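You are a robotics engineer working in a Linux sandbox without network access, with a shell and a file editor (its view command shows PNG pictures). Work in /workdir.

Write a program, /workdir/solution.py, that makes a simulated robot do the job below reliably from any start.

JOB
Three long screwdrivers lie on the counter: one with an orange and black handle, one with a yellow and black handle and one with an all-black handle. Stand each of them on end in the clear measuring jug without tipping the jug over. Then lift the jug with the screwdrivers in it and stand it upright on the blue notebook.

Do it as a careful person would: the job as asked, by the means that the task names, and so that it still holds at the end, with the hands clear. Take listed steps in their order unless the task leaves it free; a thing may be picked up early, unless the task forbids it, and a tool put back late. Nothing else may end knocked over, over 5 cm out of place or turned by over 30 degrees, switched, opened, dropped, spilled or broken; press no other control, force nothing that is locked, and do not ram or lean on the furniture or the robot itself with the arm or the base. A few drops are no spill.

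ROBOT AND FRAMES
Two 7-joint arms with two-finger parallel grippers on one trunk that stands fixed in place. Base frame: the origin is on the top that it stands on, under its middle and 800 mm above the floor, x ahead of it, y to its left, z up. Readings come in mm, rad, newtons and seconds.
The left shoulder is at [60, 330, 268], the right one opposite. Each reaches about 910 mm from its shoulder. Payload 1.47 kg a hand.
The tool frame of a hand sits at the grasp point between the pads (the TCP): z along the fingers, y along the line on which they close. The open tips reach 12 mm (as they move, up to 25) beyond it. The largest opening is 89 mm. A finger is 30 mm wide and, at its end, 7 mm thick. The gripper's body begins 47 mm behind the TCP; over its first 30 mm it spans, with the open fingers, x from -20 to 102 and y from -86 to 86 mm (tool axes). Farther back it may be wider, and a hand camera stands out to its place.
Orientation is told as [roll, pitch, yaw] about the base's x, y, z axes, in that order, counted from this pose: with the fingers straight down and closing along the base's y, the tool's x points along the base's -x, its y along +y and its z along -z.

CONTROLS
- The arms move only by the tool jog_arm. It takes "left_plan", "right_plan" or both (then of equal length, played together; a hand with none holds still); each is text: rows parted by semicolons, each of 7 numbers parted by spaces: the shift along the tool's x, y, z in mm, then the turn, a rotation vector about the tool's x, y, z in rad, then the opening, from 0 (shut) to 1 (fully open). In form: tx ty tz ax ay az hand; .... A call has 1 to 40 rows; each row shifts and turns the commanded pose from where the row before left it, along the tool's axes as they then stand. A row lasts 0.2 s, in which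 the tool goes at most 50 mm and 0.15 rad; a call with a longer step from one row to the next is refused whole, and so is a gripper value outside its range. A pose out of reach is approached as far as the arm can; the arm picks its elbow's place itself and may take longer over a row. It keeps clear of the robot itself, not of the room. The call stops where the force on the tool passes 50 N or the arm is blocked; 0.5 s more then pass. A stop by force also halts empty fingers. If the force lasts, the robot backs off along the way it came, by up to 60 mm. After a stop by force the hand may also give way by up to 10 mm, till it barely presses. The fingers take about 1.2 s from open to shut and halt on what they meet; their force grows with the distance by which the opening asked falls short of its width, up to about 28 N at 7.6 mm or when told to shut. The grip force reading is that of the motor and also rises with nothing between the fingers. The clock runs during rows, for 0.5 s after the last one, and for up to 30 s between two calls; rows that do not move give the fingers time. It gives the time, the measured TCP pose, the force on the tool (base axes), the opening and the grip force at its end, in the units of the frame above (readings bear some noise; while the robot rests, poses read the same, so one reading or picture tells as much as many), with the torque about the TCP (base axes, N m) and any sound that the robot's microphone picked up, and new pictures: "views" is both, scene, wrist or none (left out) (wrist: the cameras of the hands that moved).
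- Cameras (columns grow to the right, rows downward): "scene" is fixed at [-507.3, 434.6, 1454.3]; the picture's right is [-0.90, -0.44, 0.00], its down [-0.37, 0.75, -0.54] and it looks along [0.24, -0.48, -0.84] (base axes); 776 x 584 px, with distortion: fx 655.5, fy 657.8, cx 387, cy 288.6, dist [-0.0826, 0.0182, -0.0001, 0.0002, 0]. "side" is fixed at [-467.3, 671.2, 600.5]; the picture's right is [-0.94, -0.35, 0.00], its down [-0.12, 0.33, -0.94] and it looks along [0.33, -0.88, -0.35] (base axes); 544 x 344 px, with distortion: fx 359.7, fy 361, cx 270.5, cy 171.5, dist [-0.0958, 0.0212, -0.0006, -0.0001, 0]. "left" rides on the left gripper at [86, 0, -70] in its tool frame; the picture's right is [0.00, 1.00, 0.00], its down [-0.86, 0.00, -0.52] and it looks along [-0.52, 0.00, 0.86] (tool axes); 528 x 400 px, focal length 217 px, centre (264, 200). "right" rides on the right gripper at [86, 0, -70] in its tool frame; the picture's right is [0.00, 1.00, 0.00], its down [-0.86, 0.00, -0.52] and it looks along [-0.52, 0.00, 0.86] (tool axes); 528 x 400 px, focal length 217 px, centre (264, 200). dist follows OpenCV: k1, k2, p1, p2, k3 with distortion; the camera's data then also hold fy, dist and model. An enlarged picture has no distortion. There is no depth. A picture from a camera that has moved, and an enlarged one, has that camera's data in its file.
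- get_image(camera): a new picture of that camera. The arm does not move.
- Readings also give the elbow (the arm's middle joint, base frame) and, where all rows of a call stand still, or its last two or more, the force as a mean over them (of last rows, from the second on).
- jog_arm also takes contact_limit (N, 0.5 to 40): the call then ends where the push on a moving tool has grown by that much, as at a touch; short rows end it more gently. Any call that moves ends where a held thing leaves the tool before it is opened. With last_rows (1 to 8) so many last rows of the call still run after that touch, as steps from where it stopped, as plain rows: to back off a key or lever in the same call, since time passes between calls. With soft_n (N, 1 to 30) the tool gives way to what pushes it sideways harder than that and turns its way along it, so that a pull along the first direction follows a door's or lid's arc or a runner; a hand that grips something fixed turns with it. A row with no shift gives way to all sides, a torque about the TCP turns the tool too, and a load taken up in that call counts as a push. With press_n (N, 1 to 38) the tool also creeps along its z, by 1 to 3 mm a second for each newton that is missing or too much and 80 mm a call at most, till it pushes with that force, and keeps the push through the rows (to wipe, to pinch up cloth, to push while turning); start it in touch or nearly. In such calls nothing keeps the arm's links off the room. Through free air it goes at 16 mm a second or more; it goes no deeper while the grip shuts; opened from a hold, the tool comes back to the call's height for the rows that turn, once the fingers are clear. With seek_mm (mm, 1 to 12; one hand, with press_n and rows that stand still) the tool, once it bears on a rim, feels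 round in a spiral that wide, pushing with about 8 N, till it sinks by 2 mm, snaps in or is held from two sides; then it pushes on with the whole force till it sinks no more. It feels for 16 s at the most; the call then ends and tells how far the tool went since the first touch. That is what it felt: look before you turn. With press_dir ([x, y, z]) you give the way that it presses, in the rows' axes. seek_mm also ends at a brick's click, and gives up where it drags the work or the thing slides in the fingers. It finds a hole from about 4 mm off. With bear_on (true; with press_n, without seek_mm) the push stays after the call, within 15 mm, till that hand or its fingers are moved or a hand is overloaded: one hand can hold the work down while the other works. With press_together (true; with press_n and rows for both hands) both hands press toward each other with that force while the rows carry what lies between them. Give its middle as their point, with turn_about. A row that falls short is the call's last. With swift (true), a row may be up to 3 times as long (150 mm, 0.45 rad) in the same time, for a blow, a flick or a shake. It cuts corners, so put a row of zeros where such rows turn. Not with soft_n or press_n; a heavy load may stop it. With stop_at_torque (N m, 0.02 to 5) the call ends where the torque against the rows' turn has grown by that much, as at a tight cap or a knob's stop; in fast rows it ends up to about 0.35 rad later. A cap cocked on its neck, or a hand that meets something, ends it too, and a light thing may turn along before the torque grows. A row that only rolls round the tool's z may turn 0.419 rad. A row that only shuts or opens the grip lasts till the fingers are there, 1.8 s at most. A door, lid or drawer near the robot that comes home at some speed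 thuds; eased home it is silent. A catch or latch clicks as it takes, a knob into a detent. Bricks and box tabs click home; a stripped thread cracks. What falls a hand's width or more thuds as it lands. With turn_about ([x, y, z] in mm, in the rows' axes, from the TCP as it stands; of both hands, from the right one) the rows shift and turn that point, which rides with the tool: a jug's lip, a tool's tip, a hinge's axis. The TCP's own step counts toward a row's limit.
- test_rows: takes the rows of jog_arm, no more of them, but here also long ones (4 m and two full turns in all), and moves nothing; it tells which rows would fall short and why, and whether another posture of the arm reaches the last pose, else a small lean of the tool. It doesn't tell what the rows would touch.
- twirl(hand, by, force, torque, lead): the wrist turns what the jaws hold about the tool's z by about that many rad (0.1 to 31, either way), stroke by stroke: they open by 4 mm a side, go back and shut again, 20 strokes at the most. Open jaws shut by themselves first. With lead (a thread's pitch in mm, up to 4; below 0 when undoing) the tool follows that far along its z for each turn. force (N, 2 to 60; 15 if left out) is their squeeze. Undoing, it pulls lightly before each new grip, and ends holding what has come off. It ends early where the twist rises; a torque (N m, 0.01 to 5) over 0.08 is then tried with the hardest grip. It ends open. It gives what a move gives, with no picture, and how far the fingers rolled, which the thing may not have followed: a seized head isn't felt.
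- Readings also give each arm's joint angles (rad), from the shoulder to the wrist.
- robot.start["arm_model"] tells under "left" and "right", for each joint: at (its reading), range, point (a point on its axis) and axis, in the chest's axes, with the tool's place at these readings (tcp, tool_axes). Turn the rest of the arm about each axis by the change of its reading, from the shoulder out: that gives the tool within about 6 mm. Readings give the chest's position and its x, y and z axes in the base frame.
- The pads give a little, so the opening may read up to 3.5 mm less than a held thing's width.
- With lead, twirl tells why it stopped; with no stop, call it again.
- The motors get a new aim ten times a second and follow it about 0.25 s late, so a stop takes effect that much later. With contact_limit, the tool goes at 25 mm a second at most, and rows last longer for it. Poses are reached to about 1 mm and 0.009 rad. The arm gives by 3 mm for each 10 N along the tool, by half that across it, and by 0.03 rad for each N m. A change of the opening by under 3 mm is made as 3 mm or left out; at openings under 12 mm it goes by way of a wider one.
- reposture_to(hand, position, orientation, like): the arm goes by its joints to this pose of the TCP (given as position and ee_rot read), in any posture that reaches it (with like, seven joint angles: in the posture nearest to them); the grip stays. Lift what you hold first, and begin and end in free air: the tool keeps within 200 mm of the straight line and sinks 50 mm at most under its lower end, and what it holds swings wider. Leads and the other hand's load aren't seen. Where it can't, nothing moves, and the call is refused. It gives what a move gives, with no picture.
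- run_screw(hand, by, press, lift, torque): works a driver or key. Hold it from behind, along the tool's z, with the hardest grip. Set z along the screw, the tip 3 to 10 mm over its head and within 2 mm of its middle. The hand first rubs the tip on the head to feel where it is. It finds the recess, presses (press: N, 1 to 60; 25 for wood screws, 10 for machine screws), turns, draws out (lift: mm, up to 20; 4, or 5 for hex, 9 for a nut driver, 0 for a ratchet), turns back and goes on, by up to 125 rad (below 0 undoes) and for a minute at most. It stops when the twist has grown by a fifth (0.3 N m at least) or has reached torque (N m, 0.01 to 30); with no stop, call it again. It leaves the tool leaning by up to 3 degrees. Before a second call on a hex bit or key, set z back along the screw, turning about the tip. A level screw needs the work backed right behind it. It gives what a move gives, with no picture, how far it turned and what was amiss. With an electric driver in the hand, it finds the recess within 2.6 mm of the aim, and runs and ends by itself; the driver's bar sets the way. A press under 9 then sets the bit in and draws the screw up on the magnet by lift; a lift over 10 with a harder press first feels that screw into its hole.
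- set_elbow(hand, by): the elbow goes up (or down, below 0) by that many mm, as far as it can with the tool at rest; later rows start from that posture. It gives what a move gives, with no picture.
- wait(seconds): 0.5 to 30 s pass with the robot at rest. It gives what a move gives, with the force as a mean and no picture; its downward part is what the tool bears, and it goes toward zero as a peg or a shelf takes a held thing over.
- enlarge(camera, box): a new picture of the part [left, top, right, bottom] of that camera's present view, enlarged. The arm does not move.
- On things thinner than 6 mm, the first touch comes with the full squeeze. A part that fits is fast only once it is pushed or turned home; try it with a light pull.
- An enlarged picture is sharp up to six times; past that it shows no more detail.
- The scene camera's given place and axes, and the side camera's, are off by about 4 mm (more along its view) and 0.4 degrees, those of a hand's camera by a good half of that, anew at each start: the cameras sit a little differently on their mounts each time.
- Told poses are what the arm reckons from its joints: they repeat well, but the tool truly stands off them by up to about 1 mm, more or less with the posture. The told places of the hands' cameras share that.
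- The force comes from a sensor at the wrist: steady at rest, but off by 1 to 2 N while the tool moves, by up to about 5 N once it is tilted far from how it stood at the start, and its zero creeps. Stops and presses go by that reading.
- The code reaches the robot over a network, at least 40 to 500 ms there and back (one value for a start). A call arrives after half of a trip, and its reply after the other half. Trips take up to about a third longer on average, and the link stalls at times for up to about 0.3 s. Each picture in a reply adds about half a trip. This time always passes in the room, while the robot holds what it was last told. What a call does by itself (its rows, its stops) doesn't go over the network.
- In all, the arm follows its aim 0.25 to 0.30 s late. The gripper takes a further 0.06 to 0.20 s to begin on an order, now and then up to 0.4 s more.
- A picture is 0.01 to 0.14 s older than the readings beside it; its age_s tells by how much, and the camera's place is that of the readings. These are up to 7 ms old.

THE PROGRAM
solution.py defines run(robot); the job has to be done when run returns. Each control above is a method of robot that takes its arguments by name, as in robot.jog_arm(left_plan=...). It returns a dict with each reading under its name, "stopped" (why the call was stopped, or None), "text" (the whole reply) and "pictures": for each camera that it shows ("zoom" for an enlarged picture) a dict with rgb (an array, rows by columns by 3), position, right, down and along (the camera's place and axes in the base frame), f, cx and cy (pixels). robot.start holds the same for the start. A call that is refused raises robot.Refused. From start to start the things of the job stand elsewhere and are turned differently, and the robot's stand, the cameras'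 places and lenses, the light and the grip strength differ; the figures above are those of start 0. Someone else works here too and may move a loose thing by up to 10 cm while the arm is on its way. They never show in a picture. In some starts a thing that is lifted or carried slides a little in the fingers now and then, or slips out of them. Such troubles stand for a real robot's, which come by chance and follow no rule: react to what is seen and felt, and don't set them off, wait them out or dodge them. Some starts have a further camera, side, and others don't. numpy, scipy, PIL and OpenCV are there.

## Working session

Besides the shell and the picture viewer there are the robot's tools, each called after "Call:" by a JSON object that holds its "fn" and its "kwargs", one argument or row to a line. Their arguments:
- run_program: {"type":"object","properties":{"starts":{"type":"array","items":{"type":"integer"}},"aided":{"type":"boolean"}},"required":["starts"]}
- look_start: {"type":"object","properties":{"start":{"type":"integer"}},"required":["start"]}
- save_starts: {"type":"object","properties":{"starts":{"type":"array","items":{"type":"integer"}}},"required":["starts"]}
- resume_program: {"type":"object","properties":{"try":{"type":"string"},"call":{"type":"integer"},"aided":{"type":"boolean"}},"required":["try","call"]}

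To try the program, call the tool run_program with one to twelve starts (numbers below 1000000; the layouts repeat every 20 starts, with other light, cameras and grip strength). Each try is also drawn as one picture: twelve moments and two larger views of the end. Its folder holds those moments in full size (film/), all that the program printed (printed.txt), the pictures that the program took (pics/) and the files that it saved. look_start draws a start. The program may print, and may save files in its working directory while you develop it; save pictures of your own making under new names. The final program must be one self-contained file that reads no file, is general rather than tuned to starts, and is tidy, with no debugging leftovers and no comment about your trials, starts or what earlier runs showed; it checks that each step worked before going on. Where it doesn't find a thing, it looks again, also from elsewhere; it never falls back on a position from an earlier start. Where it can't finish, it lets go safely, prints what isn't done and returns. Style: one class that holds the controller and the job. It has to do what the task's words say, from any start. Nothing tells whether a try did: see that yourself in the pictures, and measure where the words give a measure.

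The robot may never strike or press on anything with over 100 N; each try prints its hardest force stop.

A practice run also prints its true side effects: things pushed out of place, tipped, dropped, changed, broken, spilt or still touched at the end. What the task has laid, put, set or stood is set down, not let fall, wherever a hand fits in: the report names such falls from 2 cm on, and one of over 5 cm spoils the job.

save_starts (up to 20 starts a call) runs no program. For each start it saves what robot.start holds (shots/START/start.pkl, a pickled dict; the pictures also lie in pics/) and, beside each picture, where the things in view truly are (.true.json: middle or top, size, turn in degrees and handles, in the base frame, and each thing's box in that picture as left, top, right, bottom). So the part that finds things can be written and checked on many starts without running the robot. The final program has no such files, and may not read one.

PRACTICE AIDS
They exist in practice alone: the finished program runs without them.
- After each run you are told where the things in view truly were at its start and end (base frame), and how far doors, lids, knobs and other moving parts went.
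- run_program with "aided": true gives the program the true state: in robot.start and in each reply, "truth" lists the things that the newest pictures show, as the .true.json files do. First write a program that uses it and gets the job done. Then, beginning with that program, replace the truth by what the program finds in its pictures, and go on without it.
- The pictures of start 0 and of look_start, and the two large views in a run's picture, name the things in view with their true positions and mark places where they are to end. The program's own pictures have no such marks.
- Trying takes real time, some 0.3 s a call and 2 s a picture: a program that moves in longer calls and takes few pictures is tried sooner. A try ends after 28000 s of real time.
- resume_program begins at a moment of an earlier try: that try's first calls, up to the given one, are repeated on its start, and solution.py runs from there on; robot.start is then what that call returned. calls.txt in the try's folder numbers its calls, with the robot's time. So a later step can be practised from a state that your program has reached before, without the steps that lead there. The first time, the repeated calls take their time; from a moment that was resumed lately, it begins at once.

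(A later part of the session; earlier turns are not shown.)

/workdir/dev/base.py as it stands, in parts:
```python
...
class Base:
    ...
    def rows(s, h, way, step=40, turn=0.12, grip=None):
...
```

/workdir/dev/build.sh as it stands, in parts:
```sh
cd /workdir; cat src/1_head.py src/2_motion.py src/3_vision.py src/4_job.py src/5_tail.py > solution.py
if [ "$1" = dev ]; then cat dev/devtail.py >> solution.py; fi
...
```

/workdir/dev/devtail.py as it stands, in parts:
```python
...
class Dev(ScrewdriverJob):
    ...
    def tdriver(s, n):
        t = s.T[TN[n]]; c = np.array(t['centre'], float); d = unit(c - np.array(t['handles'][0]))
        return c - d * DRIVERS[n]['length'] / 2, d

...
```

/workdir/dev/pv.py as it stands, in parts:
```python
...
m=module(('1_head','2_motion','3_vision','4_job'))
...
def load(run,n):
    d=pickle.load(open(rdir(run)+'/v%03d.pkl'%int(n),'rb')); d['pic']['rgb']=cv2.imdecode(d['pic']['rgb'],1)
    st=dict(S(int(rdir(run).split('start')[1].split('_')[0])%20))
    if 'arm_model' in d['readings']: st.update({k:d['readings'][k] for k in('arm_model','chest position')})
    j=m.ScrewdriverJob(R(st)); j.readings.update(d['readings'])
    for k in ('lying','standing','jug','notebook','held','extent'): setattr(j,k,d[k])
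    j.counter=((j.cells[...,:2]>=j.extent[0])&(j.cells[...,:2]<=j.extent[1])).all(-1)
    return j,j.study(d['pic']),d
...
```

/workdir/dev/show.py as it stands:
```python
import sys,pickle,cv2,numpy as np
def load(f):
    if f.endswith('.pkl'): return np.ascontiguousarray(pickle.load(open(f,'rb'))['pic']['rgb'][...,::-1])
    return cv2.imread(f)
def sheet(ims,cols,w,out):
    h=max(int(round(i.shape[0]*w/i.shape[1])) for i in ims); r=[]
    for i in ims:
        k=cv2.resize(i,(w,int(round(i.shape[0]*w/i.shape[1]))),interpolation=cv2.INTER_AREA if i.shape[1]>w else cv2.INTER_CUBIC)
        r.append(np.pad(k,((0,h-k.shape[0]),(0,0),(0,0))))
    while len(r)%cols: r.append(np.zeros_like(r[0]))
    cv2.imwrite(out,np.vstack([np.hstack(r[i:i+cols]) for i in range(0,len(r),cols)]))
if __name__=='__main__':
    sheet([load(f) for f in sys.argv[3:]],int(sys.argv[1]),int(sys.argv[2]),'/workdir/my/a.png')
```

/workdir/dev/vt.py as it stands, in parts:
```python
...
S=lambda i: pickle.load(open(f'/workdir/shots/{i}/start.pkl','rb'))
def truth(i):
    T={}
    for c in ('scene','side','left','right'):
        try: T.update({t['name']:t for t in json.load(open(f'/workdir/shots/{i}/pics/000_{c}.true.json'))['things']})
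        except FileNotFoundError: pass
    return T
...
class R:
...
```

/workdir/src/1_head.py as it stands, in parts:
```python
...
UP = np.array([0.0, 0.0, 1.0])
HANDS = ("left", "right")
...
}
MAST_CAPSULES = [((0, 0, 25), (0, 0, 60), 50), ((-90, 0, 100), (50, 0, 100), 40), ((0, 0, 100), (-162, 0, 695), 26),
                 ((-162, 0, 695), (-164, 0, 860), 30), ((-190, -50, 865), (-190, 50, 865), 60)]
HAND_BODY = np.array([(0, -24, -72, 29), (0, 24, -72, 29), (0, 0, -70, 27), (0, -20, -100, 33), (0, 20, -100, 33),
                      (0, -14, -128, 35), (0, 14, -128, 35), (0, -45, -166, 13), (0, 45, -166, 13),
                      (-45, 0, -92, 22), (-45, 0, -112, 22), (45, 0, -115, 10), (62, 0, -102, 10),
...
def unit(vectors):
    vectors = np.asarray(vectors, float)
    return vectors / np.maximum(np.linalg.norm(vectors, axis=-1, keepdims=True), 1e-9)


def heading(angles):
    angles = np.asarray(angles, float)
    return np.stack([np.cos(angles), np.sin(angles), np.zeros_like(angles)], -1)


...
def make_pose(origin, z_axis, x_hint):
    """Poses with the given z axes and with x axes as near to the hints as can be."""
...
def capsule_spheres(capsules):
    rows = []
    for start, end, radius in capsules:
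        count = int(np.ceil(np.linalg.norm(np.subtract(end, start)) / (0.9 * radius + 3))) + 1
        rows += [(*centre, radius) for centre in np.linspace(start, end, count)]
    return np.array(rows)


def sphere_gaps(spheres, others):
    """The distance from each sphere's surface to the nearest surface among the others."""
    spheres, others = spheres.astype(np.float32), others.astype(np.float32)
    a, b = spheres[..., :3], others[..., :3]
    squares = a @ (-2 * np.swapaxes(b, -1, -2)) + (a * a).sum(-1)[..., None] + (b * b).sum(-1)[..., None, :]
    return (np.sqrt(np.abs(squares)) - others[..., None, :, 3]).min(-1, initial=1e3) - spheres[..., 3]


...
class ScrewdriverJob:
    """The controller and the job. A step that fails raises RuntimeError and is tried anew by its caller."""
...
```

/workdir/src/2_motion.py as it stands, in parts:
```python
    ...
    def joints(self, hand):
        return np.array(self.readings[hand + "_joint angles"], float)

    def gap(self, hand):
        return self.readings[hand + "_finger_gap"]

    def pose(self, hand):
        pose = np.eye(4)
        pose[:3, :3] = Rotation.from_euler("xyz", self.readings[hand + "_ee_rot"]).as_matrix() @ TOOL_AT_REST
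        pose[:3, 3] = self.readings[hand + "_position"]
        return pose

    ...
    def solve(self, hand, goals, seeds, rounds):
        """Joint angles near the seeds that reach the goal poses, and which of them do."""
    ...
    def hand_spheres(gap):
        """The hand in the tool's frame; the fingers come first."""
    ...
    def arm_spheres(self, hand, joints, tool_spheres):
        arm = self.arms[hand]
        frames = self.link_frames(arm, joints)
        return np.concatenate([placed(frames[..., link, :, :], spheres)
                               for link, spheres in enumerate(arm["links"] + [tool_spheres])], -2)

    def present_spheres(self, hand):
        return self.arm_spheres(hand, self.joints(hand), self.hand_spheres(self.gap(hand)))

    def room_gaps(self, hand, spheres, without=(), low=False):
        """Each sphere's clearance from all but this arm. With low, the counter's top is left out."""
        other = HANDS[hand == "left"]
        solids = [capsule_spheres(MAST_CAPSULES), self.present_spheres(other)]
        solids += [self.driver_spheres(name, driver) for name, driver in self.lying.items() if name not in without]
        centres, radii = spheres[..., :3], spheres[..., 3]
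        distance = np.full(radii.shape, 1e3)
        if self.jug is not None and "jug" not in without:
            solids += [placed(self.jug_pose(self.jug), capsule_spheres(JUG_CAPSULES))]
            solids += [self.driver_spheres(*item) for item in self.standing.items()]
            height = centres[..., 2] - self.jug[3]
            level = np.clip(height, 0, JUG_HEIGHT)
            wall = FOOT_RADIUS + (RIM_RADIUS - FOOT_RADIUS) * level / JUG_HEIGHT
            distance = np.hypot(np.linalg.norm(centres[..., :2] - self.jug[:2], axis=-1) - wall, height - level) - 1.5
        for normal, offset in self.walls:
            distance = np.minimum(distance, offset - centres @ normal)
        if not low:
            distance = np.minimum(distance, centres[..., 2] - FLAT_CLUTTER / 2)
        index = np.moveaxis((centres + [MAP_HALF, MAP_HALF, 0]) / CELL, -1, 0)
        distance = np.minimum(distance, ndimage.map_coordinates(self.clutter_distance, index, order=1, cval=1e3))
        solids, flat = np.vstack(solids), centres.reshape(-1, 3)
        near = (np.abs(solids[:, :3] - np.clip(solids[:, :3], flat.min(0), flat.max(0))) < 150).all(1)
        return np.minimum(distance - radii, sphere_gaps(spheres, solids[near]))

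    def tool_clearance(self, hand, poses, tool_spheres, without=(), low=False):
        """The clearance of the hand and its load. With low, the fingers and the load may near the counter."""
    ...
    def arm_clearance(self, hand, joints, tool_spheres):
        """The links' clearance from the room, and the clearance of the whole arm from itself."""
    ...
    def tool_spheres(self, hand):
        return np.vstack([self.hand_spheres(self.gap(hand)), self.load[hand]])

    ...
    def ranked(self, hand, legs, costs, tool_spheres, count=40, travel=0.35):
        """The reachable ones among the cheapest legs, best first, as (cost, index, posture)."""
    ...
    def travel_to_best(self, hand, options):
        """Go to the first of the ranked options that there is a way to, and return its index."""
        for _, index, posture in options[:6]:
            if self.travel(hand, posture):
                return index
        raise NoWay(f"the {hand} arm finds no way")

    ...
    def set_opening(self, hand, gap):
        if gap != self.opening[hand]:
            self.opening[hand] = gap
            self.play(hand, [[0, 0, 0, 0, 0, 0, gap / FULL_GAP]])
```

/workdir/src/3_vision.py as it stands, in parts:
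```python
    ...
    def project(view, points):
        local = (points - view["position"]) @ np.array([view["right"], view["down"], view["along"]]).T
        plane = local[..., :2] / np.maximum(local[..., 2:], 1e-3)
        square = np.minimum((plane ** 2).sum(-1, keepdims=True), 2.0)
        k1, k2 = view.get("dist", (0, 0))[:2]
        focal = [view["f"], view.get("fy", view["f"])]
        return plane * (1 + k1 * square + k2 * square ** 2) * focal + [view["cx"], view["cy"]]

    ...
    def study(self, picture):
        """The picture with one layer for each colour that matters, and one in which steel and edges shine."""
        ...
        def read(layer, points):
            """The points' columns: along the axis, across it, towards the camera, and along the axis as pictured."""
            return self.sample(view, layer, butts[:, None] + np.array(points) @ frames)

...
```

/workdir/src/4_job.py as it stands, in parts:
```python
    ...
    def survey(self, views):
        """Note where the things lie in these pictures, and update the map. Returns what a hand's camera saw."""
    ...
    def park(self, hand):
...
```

Call:
{"fn": "resume_program", "kwargs": {
  "try": "006_start3",
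  "call": 131
}}

```text
start 3: the program ran to its end; ended at 221 s after 4 calls; force stops 0; side effects: none; picture: runs/008_start3/film.png
truly, at the start (base frame, mm): cross screwdriver middle [320.0, 220.0, 15.0], turned -180.0 degrees; measuring jug middle [520.0, 405.0, 73.0], turned -90.0 degrees; flat screwdriver middle [295.0, 305.0, 15.0], turned -8.0 degrees; nut driver middle [60.0, 491.0, 15.0], turned 149.0 degrees; notebook middle [621.0, 714.0, 7.0], turned -74.0 degrees; 60 watt test bulb middle [480.0, 100.0, 96.0], turned -180.0 degrees; shut inverter's cover screw middle [210.0, -190.0, 146.0], turned -90.0 degrees; test lamp's white plug middle [211.0, 39.0, 19.0], turned -35.0 degrees; test lamp cord middle [190.0, 98.0, 24.0]; shut inverter's mains plug middle [211.0, -71.0, 19.0], turned 173.0 degrees; test lamp middle [480.0, 100.0, 34.0], turned -180.0 degrees; shut inverter power switch middle [171.0, -230.0, 109.0], turned to -11.0 degrees (shut -11.0, open 11.0); counter test board fuse middle [610.0, 162.0, 70.0], turned -90.0 degrees
truly, at the end (base frame, mm): cross screwdriver middle [524.0, 420.0, 94.0], turned 153.0 degrees; measuring jug middle [520.0, 406.0, 73.0], turned -90.0 degrees; flat screwdriver middle [513.0, 425.0, 110.0], turned 93.0 degrees; nut driver middle [60.0, 491.0, 15.0], turned 149.0 degrees; notebook middle [621.0, 714.0, 7.0], turned -74.0 degrees; test lamp cord middle [190.0, 98.0, 24.0]; test lamp's white plug middle [211.0, 39.0, 19.0], turned -35.0 degrees
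truly, parts that move: shut inverter power switch turns from -11 (shut) to 11 (open) degrees: -11 at the start, -11 to -11 on the way, -11 at the end; left counter socket switch turns from -11 (shut) to 11 (open) degrees: -11 at the start, -11 to -11 on the way, -11 at the end; right counter socket switch turns from -11 (shut) to 11 (open) degrees: -11 at the start, -11 to -11 on the way, -11 at the end; screwdriver drawer slides from 0 (shut) to 360 (open) mm: 0 at the start, 0 to 0 on the way, 0 at the end
[[-8.200e-01  5.100e-01 -2.600e-01  1.670e+02]
 [ 4.800e-01  8.600e-01  1.500e-01  4.243e+02]
 [ 3.100e-01 -0.000e+00 -9.500e-01  1.167e+02]
 [ 0.000e+00  0.000e+00  0.000e+00  1.000e+00]] [-0.176 -0.211 -0.058  2.731  2.847 -0.871 -0.546]
left hand would fall short: row 13, 14 (row 13: the arm would meet the robot's body; short by 4.0 mm and 0.0 rad; no clear posture reaches the last pose from here; it does with the tool turned by [-0.209, 0.122, 0.087] rad about the base axes)
['left hand would fall short']
every row is in reach
[]
clock: 220.8
left_position: [166.5, 425.2, 68.5]
left_ee_rot: [-0.002, 0.311, -0.536]
left_wrist_force: [-0.2, 0.0, 0.2]
left_torque: [0.0, -0.03, 0.0]
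left_finger_gap: 61.5
left_grip_force: 0.1
left_joint angles: [-0.169, -0.047, -0.042, 2.765, 2.805, -0.684, -0.457]
left_elbow: [98.0, 339.0, 563.0]
right_position: [-215.9, -214.8, 397.5]
right_ee_rot: [-0.002, 0.001, 1.178]
right_wrist_force: [-0.2, -0.1, -0.2]
right_torque: [0.01, -0.04, 0.02]
right_finger_gap: 88.8
right_grip_force: 0.1
right_joint angles: [1.508, -0.881, 0.654, 2.026, 0.51, 1.847, -2.208]
right_elbow: [14.9, -527.0, 487.0]
left joints allow a turn about the tool's z of: [0.175, -0.524]
chest position: [0.1, -0.2, 268.3]
chest axes: [[1.0, 0.0, 0.0], [0.0, 1.0, 0.0], [0.0, 0.0, 1.0]]
```

```bash
cd /workdir && cat > dev/selfc.py <<'E'
from pv import *
def pairs(j,hand,q,gap):
    sp=j.arm_spheres(hand,q,j.hand_spheres(gap)); f=list(j.arms[hand]['first'])+[len(sp)]; out={}
    for a in range(8):
        for b in range(a+3,8):
            g=m.sphere_gaps(sp[f[b]:f[b+1]],sp[f[a]:f[a+1]]); out[(a,b)]=(round(float(g.min())),int(g.argmin()))
    return sorted(out.items(),key=lambda i:i[1][0])[:4]
if __name__=='__main__':
    for a in sys.argv[1:]:
        r,n=a.split(':'); j,v,d=load(r,n); print(a,j.pose('left')[:3,3],j.joints('left'),pairs(j,'left',j.joints('left'),j.gap('left')))
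E
cd dev; python selfc.py 6.3:114 6.3:139 6.3:142 6.3:155 6.3:158; cd ..;  sed -n '/TASK black 287/,$p' runs/006_start3/log.txt | cut -c1-100 | tail -12; python - <<'E'
import pickle
s=pickle.load(open('/workdir/shots/3/start.pkl','rb')); print(s['arm_model']['left']['range'])
E
```

```text
6.3:114 [163.9 426.9 116.4] [-0.29 -0.22  0.04  2.74  2.85 -0.86  2.55] [((0, 7), (31, 21)), ((1, 7), (31, 21)), ((1, 6), (70, 5)), ((2, 7), (83, 30))]
6.3:139 [167.1 424.5 116.6] [-0.2  -0.21 -0.03  2.73  2.85 -0.87 -0.55] [((0, 7), (34, 19)), ((1, 7), (34, 19)), ((1, 6), (73, 5)), ((2, 7), (90, 29))]
6.3:142 [158.8 429.6 100.2] [-0.21 -0.18 -0.04  2.77  2.82 -0.8  -0.54] [((0, 7), (27, 19)), ((1, 7), (33, 19)), ((1, 6), (68, 5)), ((2, 7), (87, 29))]
6.3:155 [178.7 416.6 116.5] [-0.03 -0.18 -0.14  2.71  2.85 -0.88  2.65] [((1, 7), (42, 21)), ((0, 7), (43, 21)), ((1, 6), (80, 5)), ((2, 7), (104, 30))]
6.3:158 [159.5 427.8  77.9] [-0.07 -0.1  -0.16  2.79  2.79 -0.72  2.68] [((0, 7), (27, 21)), ((1, 7), (43, 21)), ((1, 6), (67, 5)), ((0, 6), (85, 5))]
299 rep l <module>/pick_up [213. 696.  85.] gap 88.8 F [0.0, 0.3, 0.4] T [-0.05, 0.02, 0.0]  dq 0.01
300 rep l <module>/pick_up [285. 720. 105.] gap 88.8 F [-0.1, 0.0, 0.4] T [-0.04, 0.02, -0.02]  dq 0
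301 rep l <module>/pick_up [175. 418. 117.] gap 88.8 F [0.0, 0.4, 0.2] T [-0.05, 0.01, 0.03]  dq 0.3
302 jog l pick_up/set_opening [175. 419. 117.] gap 62.0 F [-0.1, 0.4, 0.1] T [-0.05, 0.0, 0.03]  row
   lying 303 0.83 [black grip [-1.  1. -0.] tip [-1.  2. -0.] ] vs belief [black grip [-1.  4. -0.] 
304 jog l pick_up/glide [154. 429.  78.] gap 62.0 F [0.1, 0.3, 0.2] T [-0.03, 0.01, 0.02]  rows 4 li
305 jog l pick_up/glide [154. 429.  78.] gap 62.0 F [0.0, 0.2, 0.3] T [-0.03, -0.01, 0.02]  rows 14 
   lying 306 0.79 [black grip [-3.  2. -0.] tip [-3.  2. -0.] ] vs belief [black grip [-1.  4. -0.] 
307 jog l pick_up/set_opening [154. 429.  78.] gap 0.0 F [0.0, 0.3, 0.3] T [-0.04, 0.0, 0.02]  rows 
308 jog l pick_up/set_opening [154. 429.  78.] gap 62.5 F [0.0, 0.3, 0.3] T [-0.03, 0.0, 0.02]  rows
309 jog l pick_up/glide [175. 418. 117.] gap 62.5 F [-0.1, 0.2, 0.1] T [-0.03, 0.0, 0.02]  rows 2 li
SETBACK RuntimeError('the black screwdriver is not between the fingers')
[[-3.05433, 3.05433], [-2.02458, 2.05949], [-3.05433, 3.05433], [-0.05236, 3.15905], [-3.05433, 3.05433], [-1.65806, 3.10669], [-3.05433, 3.05433]]
```

```bash
cd /workdir && python - <<'E'
s=open('src/1_head.py').read()
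s=s.replace("""MAST_CAPSULES = [((0, 0, 25), (0, 0, 60), 50), ((-90, 0, 100), (50, 0, 100), 40), ((0, 0, 100), (-162, 0, 695), 26),
                 ((-162, 0, 695), (-164, 0, 860), 30), ((-190, -50, 865), (-190, 50, 865), 60)]
""","""MAST_CAPSULES = [((0, 0, 25), (0, 0, 60), 50), ((-90, 0, 100), (50, 0, 100), 40), ((0, 0, 100), (-162, 0, 695), 26),
                 ((-162, 0, 695), (-164, 0, 860), 30)]
MAST_HEAD = np.array([(-164.0, 0.0, 840.0, 135.0)])
""")
open('src/1_head.py','w').write(s)
s=open('src/2_motion.py').read()
s=s.replace("solids = [capsule_spheres(MAST_CAPSULES), self.present_spheres(other)]","solids = [capsule_spheres(MAST_CAPSULES), MAST_HEAD, self.present_spheres(other)]")
open('src/2_motion.py','w').write(s)
E
cat src/1_head.py src/2_motion.py src/3_vision.py src/4_job.py > solution.py && cat >> solution.py <<'E'

def run(robot):
    import pickle
    j = ScrewdriverJob(robot); P = robot.start['pictures']
    j.survey([j.study(P[c]) for c in (*HANDS, 'scene')])
    j.park('right'); rng = np.random.default_rng(1); data = []; hand = 'left'; sh = j.arms[hand]['shoulder']
    done = 0
    while done < 14:
        a = rng.uniform(-1.2, 1.8); p = sh * [1, 1, 0] + heading(a) * rng.uniform(200, 330) + UP * rng.uniform(130, 330)
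        z = unit(rng.normal(0, 0.7, 3) * [1, 1, 0] - UP)
        pose = make_pose(p, z, rng.normal(size=3))[None]
        j.set_opening(hand, [89., 34., 62.][done % 3])
        sp = j.tool_spheres(hand)
        if j.tool_clearance(hand, pose, sp)[0] < 50: continue
        opts = j.ranked(hand, pose[:, None], np.zeros(1), sp)
        if not opts or j.arm_clearance(hand, opts[0][2][None], sp)[1][0] < 30: continue
        try: j.travel_to_best(hand, opts)
        except RuntimeError as e: print(e); continue
        done += 1; T = j.pose(hand)
        for k in range(14):
            aim = (sh * [1, 1, 0] + UP * rng.uniform(0, 330) + rng.normal(0, 50, 3)) if k < 11 else np.array([-50, 0, 280.]) + rng.normal(0, 80, 3)
            d = unit(aim - T[:3, 3]) * 8; w = rng.normal(0, 0.02, 3) * (k % 2); rows = []; Rm = T[:3, :3]
            for r in range(40):
                rows.append([*(d @ Rm), *w, j.opening[hand] / 89]); Rm = Rm @ Rotation.from_rotvec(w).as_matrix()
            t = robot.test_rows(left_plan='; '.join(' '.join('%.4f' % v for v in r) for r in rows))['text']
            data.append(dict(q=j.joints(hand), T=T, d=d, w=w, gap=j.gap(hand), text=t, readings={a: b for a, b in j.readings.items() if a not in ('pictures', 'truth')}))
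    pickle.dump(data, open('data.pkl', 'wb'))
E
```

```text
(no output)
```

Call:
{"fn": "run_program", "kwargs": {
  "starts": [2],
  "aided": true
}}

```text
start 2: the program ran to its end; ended at 117 s after 234 calls; force stops 0; side effects: none; picture: runs/009_start2/film.png
truly, at the start (base frame, mm): cross screwdriver middle [297.0, 206.0, 15.0], turned -118.0 degrees; measuring jug middle [498.0, 349.0, 73.0], turned -81.0 degrees; flat screwdriver middle [300.0, 340.0, 15.0], turned -180.0 degrees; nut driver middle [185.0, 444.0, 15.0], turned -171.0 degrees; notebook middle [503.0, 697.0, 7.0], turned 82.0 degrees; 60 watt test bulb middle [480.0, 100.0, 96.0], turned -180.0 degrees; shut inverter's cover screw middle [210.0, -190.0, 146.0], turned -90.0 degrees; shut inverter's cover screw middle [439.0, -190.0, 146.0], turned -90.0 degrees; test lamp's white plug middle [211.0, 39.0, 19.0], turned -35.0 degrees; test lamp cord middle [190.0, 98.0, 24.0]; shut inverter's mains plug middle [211.0, -71.0, 19.0], turned 173.0 degrees; test lamp middle [480.0, 100.0, 34.0], turned -180.0 degrees; shut inverter power switch middle [171.0, -230.0, 109.0], turned to -11.0 degrees (shut -11.0, open 11.0)
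truly, at the end (base frame, mm): cross screwdriver middle [297.0, 206.0, 15.0], turned -118.0 degrees; measuring jug middle [498.0, 349.0, 73.0], turned -81.0 degrees; flat screwdriver middle [300.0, 340.0, 15.0], turned -180.0 degrees; nut driver middle [185.0, 444.0, 15.0], turned -171.0 degrees; notebook middle [503.0, 697.0, 7.0], turned 82.0 degrees; red wing nut middle [270.0, -692.0, 229.0], turned -90.0 degrees; black wing nut middle [370.0, -692.0, 229.0], turned -90.0 degrees; shut inverter's cover screw middle [210.0, -450.0, 146.0], turned -90.0 degrees; orange vent cap of cell 1 middle [362.0, -775.0, 212.0], turned -90.0 degrees; shut inverter charge rate switch middle [171.0, -410.0, 109.0], turned to -11.0 degrees (shut -11.0, open 11.0); orange vent cap of cell 2 middle [362.0, -830.0, 212.0], turned -90.0 degrees; shut inverter's cover middle [324.0, -320.0, 88.0], turned -90.0 degrees; 60 watt test bulb middle [480.0, 100.0, 96.0], turned -180.0 degrees; blue test battery middle [320.0, -790.0, 117.0], turned -90.0 degrees; orange vent cap of cell 6 middle [278.0, -885.0, 212.0], turned -90.0 degrees; test lamp cord middle [190.0, 98.0, 24.0]
truly, parts that move: shut inverter power switch turns from -11 (shut) to 11 (open) degrees: -11 at the start, -11 to -11 on the way, -11 at the end; left counter socket switch turns from -11 (shut) to 11 (open) degrees: -11 at the start, -11 to -11 on the way, -11 at the end; shut inverter charge rate switch turns from -11 (shut) to 11 (open) degrees: -11 at the start, -11 to -11 on the way, -11 at the end
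```

```bash
cd /workdir/dev && cat > selfd.py <<'E'
from selfc import *
import re
from scipy.spatial.transform import Rotation as Rot
D=pickle.load(open('../runs/009_start2/data.pkl','rb')); j=m.ScrewdriverJob(R(S(2)))
import collections; C=collections.Counter(); out=[]
for d in D:
    t=d['text']; k=re.search(r'\(row (\d+): ([^;]*);',t)
    C[k.group(2) if k else t[:40]]+=1
    if not k: n=41; why='ok'
    else: n=int(k.group(1)); why=k.group(2)
    j.readings.update(d['readings']); q=d['q'][None]; T=d['T'].copy(); ok=True
    for r in range(min(n-1,40)):
        T[:3,3]+=d['d']; T[:3,:3]=T[:3,:3]@Rot.from_rotvec(d['w']).as_matrix(); q,ok=j.solve('left',T[None],q,20); ok=ok[0]
    if ('body' in why or why=='ok') and ok:
        p=pairs(j,'left',q[0],d['gap']); sp=j.present_spheres('left'); sp=j.arm_spheres('left',q[0],j.hand_spheres(d['gap'])); g=m.sphere_gaps(sp,m.capsule_spheres(m.MAST_CAPSULES))
        hs=sp[j.arms['left']['first'][-1]+p[0][1][1]] if p[0][0][1]==7 else sp[0]*0
        out.append((why[:3],round(d['gap']),p[0],p[1],'mast',round(float(g.min())),'z',round(hs[2]),'J4 %.2f'%q[0,3]))
print(C)
for o in sorted(out,key=lambda o:(o[0],o[2][1][0]))[::2]: print(*o)
E
python selfd.py | cut -c1-200 | head -70
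```

```text
Counter({"the arm would meet the robot's body": 166, 'every row is in reach': 14, 'joint 2, 4 at its end (1 is at the shoulder)': 11, 'joint 1, 2 at its end (1 is at the shoulder)': 2, 'joint 3, 7 at 
ok 89 ((4, 7), (-24, 35)) ((3, 7), (72, 11)) mast 38 z 458 J4 2.51
ok 89 ((4, 7), (16, 19)) ((3, 7), (113, 0)) mast 56 z 354 J4 1.52
ok 34 ((1, 7), (31, 0)) ((2, 7), (55, 0)) mast 238 z 348 J4 2.41
ok 34 ((2, 7), (37, 2)) ((1, 7), (72, 2)) mast 90 z 270 J4 2.31
ok 89 ((2, 5), (51, 0)) ((1, 6), (61, 0)) mast 25 z 0 J4 3.06
ok 34 ((2, 5), (106, 0)) ((2, 6), (138, 0)) mast -5 z 0 J4 2.74
ok 34 ((2, 5), (117, 0)) ((2, 7), (144, 19)) mast 112 z 0 J4 2.73
the 34 ((4, 7), (-26, 35)) ((1, 5), (70, 3)) mast 14 z 329 J4 2.84
the 62 ((1, 7), (8, 31)) ((0, 7), (40, 7)) mast 155 z 234 J4 3.02
the 89 ((1, 7), (10, 0)) ((0, 7), (30, 9)) mast 187 z 225 J4 2.76
the 89 ((1, 7), (12, 9)) ((0, 7), (52, 11)) mast 132 z 248 J4 2.65
the 62 ((1, 7), (12, 21)) ((2, 7), (32, 21)) mast 204 z 275 J4 2.94
the 62 ((1, 7), (13, 9)) ((0, 7), (19, 9)) mast 93 z 184 J4 2.77
the 89 ((1, 7), (14, 31)) ((0, 7), (24, 20)) mast 34 z 261 J4 3.06
the 89 ((1, 7), (15, 9)) ((0, 7), (41, 9)) mast 29 z 221 J4 2.80
the 89 ((1, 7), (16, 31)) ((0, 7), (37, 12)) mast 93 z 283 J4 3.02
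the 89 ((1, 7), (16, 9)) ((2, 7), (63, 9)) mast 28 z 268 J4 2.66
the 34 ((1, 7), (16, 21)) ((0, 7), (18, 9)) mast 194 z 196 J4 2.94
the 89 ((1, 7), (17, 11)) ((0, 7), (62, 11)) mast 148 z 250 J4 2.61
the 62 ((1, 7), (17, 31)) ((2, 7), (51, 20)) mast 178 z 325 J4 2.77
the 34 ((1, 7), (17, 3)) ((2, 7), (72, 3)) mast 220 z 297 J4 2.68
the 34 ((1, 7), (17, 19)) ((0, 7), (50, 0)) mast 195 z 303 J4 2.75
the 62 ((1, 7), (18, 9)) ((0, 7), (21, 9)) mast 211 z 179 J4 2.59
the 34 ((1, 7), (18, 21)) ((0, 7), (57, 21)) mast 64 z 244 J4 2.93
the 62 ((1, 7), (18, 18)) ((0, 7), (21, 18)) mast 227 z 177 J4 2.57
the 34 ((1, 7), (18, 9)) ((0, 7), (36, 9)) mast 177 z 212 J4 2.68
the 34 ((1, 7), (20, 11)) ((0, 7), (28, 11)) mast 126 z 188 J4 2.71
the 34 ((1, 7), (20, 35)) ((0, 7), (39, 14)) mast 166 z 269 J4 3.00
the 62 ((1, 7), (20, 31)) ((0, 7), (58, 3)) mast 133 z 276 J4 2.93
the 89 ((0, 7), (21, 9)) ((1, 7), (22, 9)) mast 72 z 170 J4 2.80
the 34 ((1, 7), (22, 11)) ((2, 7), (69, 2)) mast 103 z 262 J4 2.55
the 89 ((1, 7), (22, 12)) ((0, 7), (30, 9)) mast 33 z 193 J4 2.90
the 89 ((1, 7), (22, 5)) ((0, 7), (24, 2)) mast 177 z 180 J4 2.80
the 62 ((1, 7), (22, 21)) ((0, 7), (29, 14)) mast 200 z 219 J4 2.94
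the 62 ((1, 7), (23, 31)) ((1, 5), (55, 3)) mast 101 z 277 J4 2.98
the 62 ((1, 7), (23, 31)) ((0, 7), (50, 0)) mast 158 z 289 J4 2.79
the 89 ((1, 7), (24, 11)) ((2, 7), (81, 20)) mast 189 z 267 J4 2.59
the 89 ((1, 7), (24, 35)) ((0, 7), (79, 35)) mast 128 z 271 J4 2.68
the 89 ((1, 7), (24, 31)) ((0, 7), (45, 0)) mast 86 z 295 J4 2.79
the 34 ((1, 7), (25, 11)) ((0, 7), (65, 11)) mast 122 z 246 J4 2.57
the 62 ((1, 7), (25, 9)) ((0, 7), (57, 9)) mast 120 z 233 J4 2.65
the 89 ((1, 7), (25, 2)) ((0, 7), (66, 11)) mast 161 z 270 J4 2.59
the 34 ((0, 7), (25, 9)) ((1, 7), (42, 12)) mast 194 z 131 J4 2.82
the 62 ((1, 7), (26, 9)) ((0, 7), (60, 9)) mast 119 z 237 J4 2.64
the 89 ((0, 7), (26, 2)) ((1, 7), (31, 5)) mast 38 z 153 J4 2.84
the 34 ((1, 7), (27, 35)) ((0, 7), (60, 11)) mast 104 z 312 J4 2.68
the 34 ((1, 7), (27, 35)) ((0, 7), (47, 11)) mast 133 z 287 J4 2.70
the 89 ((1, 7), (27, 9)) ((2, 7), (71, 9)) mast 37 z 288 J4 2.69
the 62 ((1, 7), (27, 0)) ((2, 7), (45, 9)) mast 161 z 301 J4 2.42
the 62 ((1, 7), (27, 10)) ((0, 7), (32, 9)) mast 198 z 182 J4 2.77
the 89 ((1, 7), (28, 2)) ((0, 7), (58, 11)) mast 143 z 259 J4 2.65
the 34 ((0, 7), (28, 9)) ((1, 7), (52, 12)) mast 199 z 120 J4 2.83
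the 62 ((1, 7), (28, 0)) ((2, 7), (63, 9)) mast 151 z 281 J4 2.53
the 89 ((1, 7), (28, 11)) ((2, 7), (74, 11)) mast 88 z 303 J4 2.46
the 34 ((1, 7), (28, 19)) ((0, 7), (76, 0)) mast 197 z 318 J4 2.76
the 89 ((1, 7), (29, 21)) ((0, 7), (71, 14)) mast 82 z 272 J4 2.83
the 89 ((0, 7), (29, 9)) ((1, 7), (35, 31)) mast 54 z 140 J4 2.90
the 34 ((1, 7), (29, 31)) ((1, 5), (54, 3)) mast 81 z 264 J4 3.03
the 89 ((1, 7), (29, 9)) ((2, 7), (90, 12)) mast 26 z 291 J4 2.47
the 89 ((1, 7), (30, 14)) ((2, 7), (60, 20)) mast 207 z 276 J4 2.69
the 34 ((1, 7), (30, 0)) ((2, 7), (79, 9)) mast 195 z 287 J4 2.42
the 89 ((1, 7), (31, 35)) ((0, 7), (72, 35)) mast 63 z 255 J4 2.71
the 34 ((1, 7), (31, 19)) ((0, 7), (73, 0)) mast 197 z 296 J4 2.82
the 34 ((1, 7), (32, 35)) ((0, 7), (44, 11)) mast 185 z 213 J4 2.79
the 89 ((1, 7), (32, 0)) ((0, 7), (74, 0)) mast 10 z 251 J4 2.53
the 89 ((1, 7), (34, 9)) ((0, 7), (90, 11)) mast 186 z 276 J4 2.53
the 89 ((1, 7), (35, 35)) ((2, 7), (72, 5)) mast 118 z 265 J4 2.65
the 34 ((1, 7), (35, 9)) ((0, 7), (84, 9)) mast 183 z 262 J4 2.52
the 89 ((4, 7), (46, 21)) ((3, 7), (158, 20)) mast -23 z 255 J4 2.31
```

```bash
cd /workdir && python dev/show.py 4 480 runs/002_start9/pics/{005,009,010,011,024}_zoom.png runs/003_start9/pics/{005,007,009}_zoom.png
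```

```text
(no output)
```

View /workdir/my/a.png

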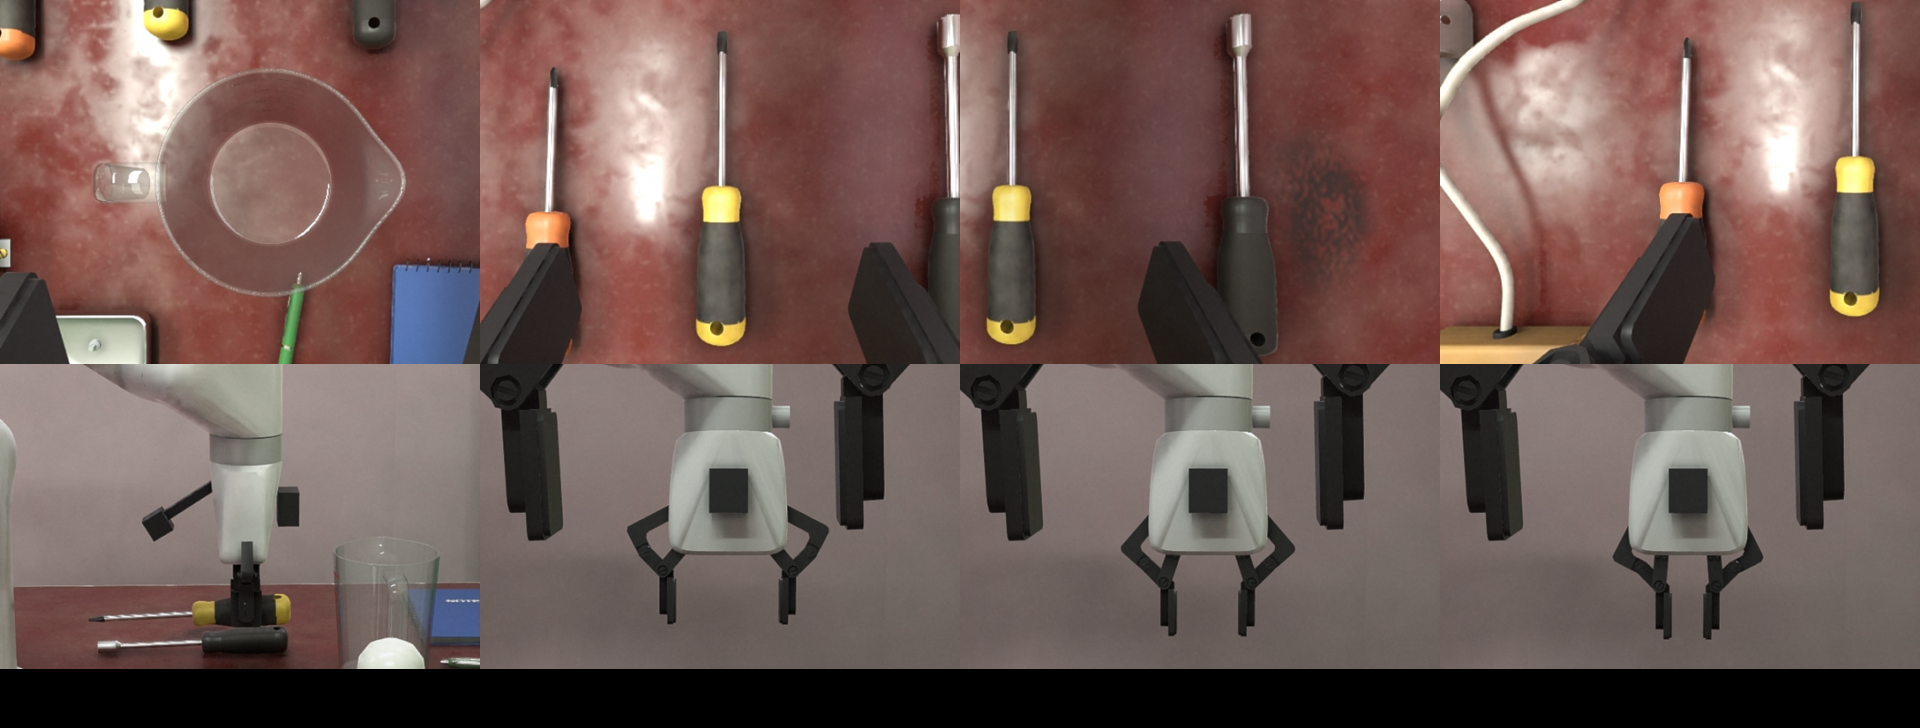

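```bash
cd /workdir && python - <<'E'
import sys; sys.path.insert(0,'dev')
from pv import *
j=m.ScrewdriverJob(R(S(9))); T=truth(9); ims=[]
for f,n in (('009','yellow'),('011','orange'),('010','black')):
    d=json.load(open(f'runs/002_start9/pics/{f}_zoom.json')); v={k:np.array(x) if isinstance(x,list) else x for k,x in d.items()}
    im=cv2.imread(f'runs/002_start9/pics/{f}_zoom.png'); b,a=tdriver(T,n); ac=np.cross(m.UP,a)
    s,t=np.meshgrid(np.arange(-15,240,1/6),np.arange(-25,25,1/6)); P=b+s[...,None]*a+t[...,None]*ac
    q=(j.project(v,P)-.5).astype(np.float32); r=cv2.remap(im,q,None,cv2.INTER_CUBIC)
    for x in range(0,240,10): cv2.line(r,((x+15)*6,0),((x+15)*6,12 if x%50 else 30),(255,255,255),1)
    ims.append(r); print(v['position']-b)
cv2.imwrite('my/a.png',np.vstack(ims))
E
```

```text
[-105.7   -0.8  244.4]
[-120.7  119.2  244.5]
[-113.2 -160.8  244.5]
```

View /workdir/my/a.png

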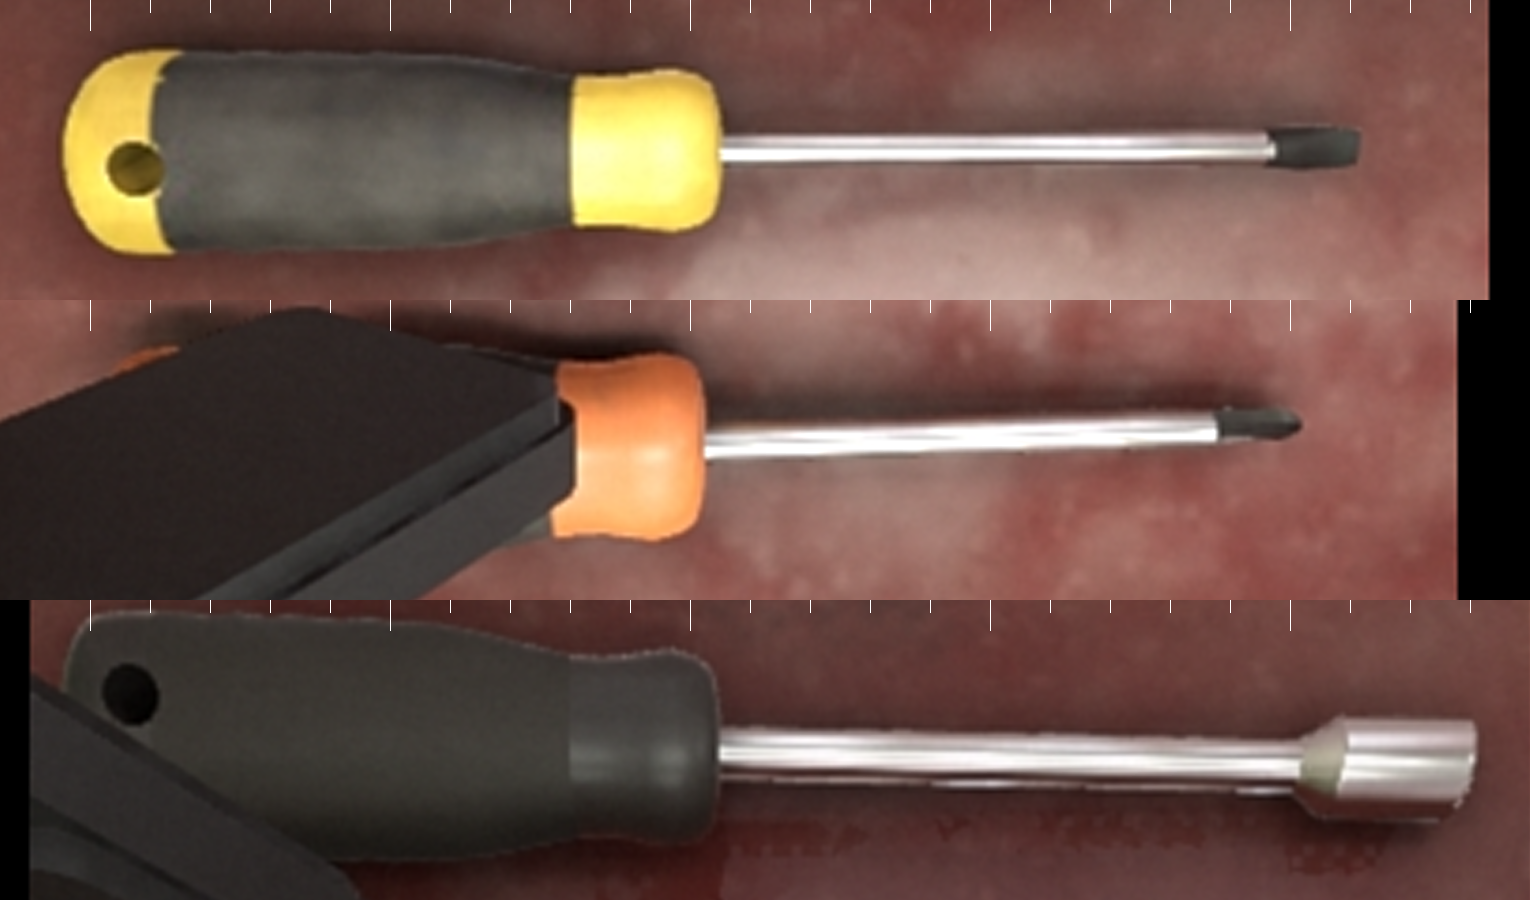

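```bash
cd /workdir && grep -E "in tool" runs/00[56]_*/log.txt | cut -c6-200; grep -E "check_jug_in_place|stand_in_jug" runs/006_start10/log.txt | cut -c1-150 | head -8; du -sh runs; df -h . | tail -1
```

```text
005_start9/log.txt:   in tool -19.0 47.0 -30.0 [ 88.  10. -47.] belief [-40.   0.   8.] [99. -0. 16.]
005_start9/log.txt:   in tool 322.0 -148.0 66.0 [ 15. -70. -70.] belief [-36.   0.   9.] [99. -0. 16.]
005_start9/log.txt:   in tool 46.0 2.0 -33.0 [-99.   3.  11.] belief [30.  0. 12.] [-95.  -0.  31.]
006_start0/log.txt:   in tool -42.0 -0.0 3.0 [95. -0. 31.] belief [-38.   0.   4.] [95.  0. 31.]
006_start0/log.txt:   in tool -39.0 -0.0 6.0 [96. -1. 30.] belief [-34.   0.   6.] [95.  0. 31.]
006_start0/log.txt:   in tool -29.0 -2.0 17.0 [99.  6. 15.] belief [-32.  -0.  15.] [99.  0. 16.]
006_start0/log.txt:   in tool -29.0 -1.0 15.0 [99.  3. 17.] belief [-32.  -0.  15.] [99.  0. 16.]
006_start10/log.txt:   in tool 376.0 -100.0 108.0 [-44. -80.  41.] belief [-28.  -0.   4.] [88. -0. 47.]
006_start10/log.txt:   in tool 340.0 -140.0 -243.0 [10. 64. 76.] belief [-40.   0.  12.] [100.   0.   0.]
006_start10/log.txt:   in tool -82.0 48.0 42.0 [ 88. -46.  14.] belief [-36.  -0.  14.] [99.  0. 16.]
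006_start12/log.txt:   in tool -32.0 -1.0 12.0 [89.  3. 45.] belief [-32.  -0.   8.] [88. -0. 47.]
006_start12/log.txt:   in tool 36.0 -1.0 11.0 [-95.   0.  31.] belief [37.  0. 10.] [-95.   0.  31.]
006_start16/log.txt:   in tool 92.0 -64.0 -75.0 [-87.   2.  49.] belief [38. -0.  4.] [-95.  -0.  31.]
006_start16/log.txt:   in tool -36.0 0.0 12.0 [96.  1. 29.] belief [-34.   0.  11.] [95. -0. 31.]
006_start16/log.txt:   in tool -11.0 139.0 37.0 [ 69. -73.   1.] belief [-25.   0.  16.] [99.  0. 16.]
006_start19/log.txt:   in tool -24.0 1.0 0.0 [88. -1. 47.] belief [-30.  -0.  12.] [95.  0. 31.]
006_start19/log.txt:   in tool -37.0 1.0 1.0 [88. -2. 47.] belief [-35.   0.   0.] [88. -0. 47.]
006_start19/log.txt:   in tool -37.0 2.0 1.0 [88. -2. 47.] belief [-35.   0.   0.] [88. -0. 47.]
006_start19/log.txt:   in tool -33.0 -0.0 12.0 [95.  2. 31.] belief [-34.  -0.  11.] [95.  0. 31.]
006_start3/log.txt:   in tool 30.0 -0.0 14.0 [-100.    0.    0.] belief [32.  0. 12.] [-100.    0.    0.]
006_start3/log.txt:   in tool -33.0 1.0 30.0 [ 97.  -4. -26.] belief [-35.   0.  31.] [ 97.  -0. -26.]
006_start3/log.txt:   in tool -32.0 2.0 31.0 [ 96.  -4. -28.] belief [-35.   0.  31.] [ 97.  -0. -26.]
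006_start3/log.txt:   in tool -33.0 1.0 31.0 [ 96.  -3. -28.] belief [-35.   0.  31.] [ 97.  -0. -26.]
006_start6/log.txt:   in tool 461.0 -40.0 -206.0 [-27. -74.  61.] belief [-38.   0.  10.] [95.  0. 31.]
006_start6/log.txt:   in tool 117.0 -33.0 -11.0 [-89.  45.   5.] belief [30. -0. 12.] [-95.   0.  31.]
006_start6/log.txt:   in tool 174.0 -444.0 120.0 [11. 99.  2.] belief [-43.   0.  12.] [100.  -0.   0.]
006_start7/log.txt:   in tool -23.0 -4.0 1.0 [90.  9. 42.] belief [-30.   0.  12.] [95.  0. 31.]
   plan stand_in_jug 40 [0.5, 0.5, 0.5]
21 rep l <module>/stand_in_jug [399.  -5. 294.] gap 33.6 F [-0.3, -0.2, -0.8] T [0.07, 0.0, 0.03]  dq 0.08  
22 rep l <module>/stand_in_jug [475.  28. 320.] gap 33.6 F [-0.4, -0.1, -0.8] T [-0.01, 0.0, 0.04]  dq 0.05  
23 rep l <module>/stand_in_jug [541.  74. 350.] gap 33.6 F [-0.4, 0.0, -0.5] T [0.0, -0.01, 0.03]  dq 0.02  
   jug 24 check_jug_in_place 0.24 [jug [-85. 118.] yaw 42 z 0/0 tilt 0]
27 jog l stand_in_jug/glide [504. 111. 200.] gap 33.6 F [-0.3, 0.2, -0.7] T [-0.03, -0.02, 0.02]  rows 22 lim 4  
28 jog l stand_in_jug/glide [504. 110. 188.] gap 33.6 F [-0.2, -0.1, 0.4] T [-0.02, 0.0, 0.02]  rows 17 lim 1.5 STOP stopped in row 8 (left hand): the
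30 jog l stand_in_jug/glide [470. 144. 306.] gap 53.6 F [-0.1, 0.0, 0.2] T [0.0, 0.01, 0.01]  rows 15 lim None  
732M	runs
/dev/vda        252G  2.2G   79G   3% /
```

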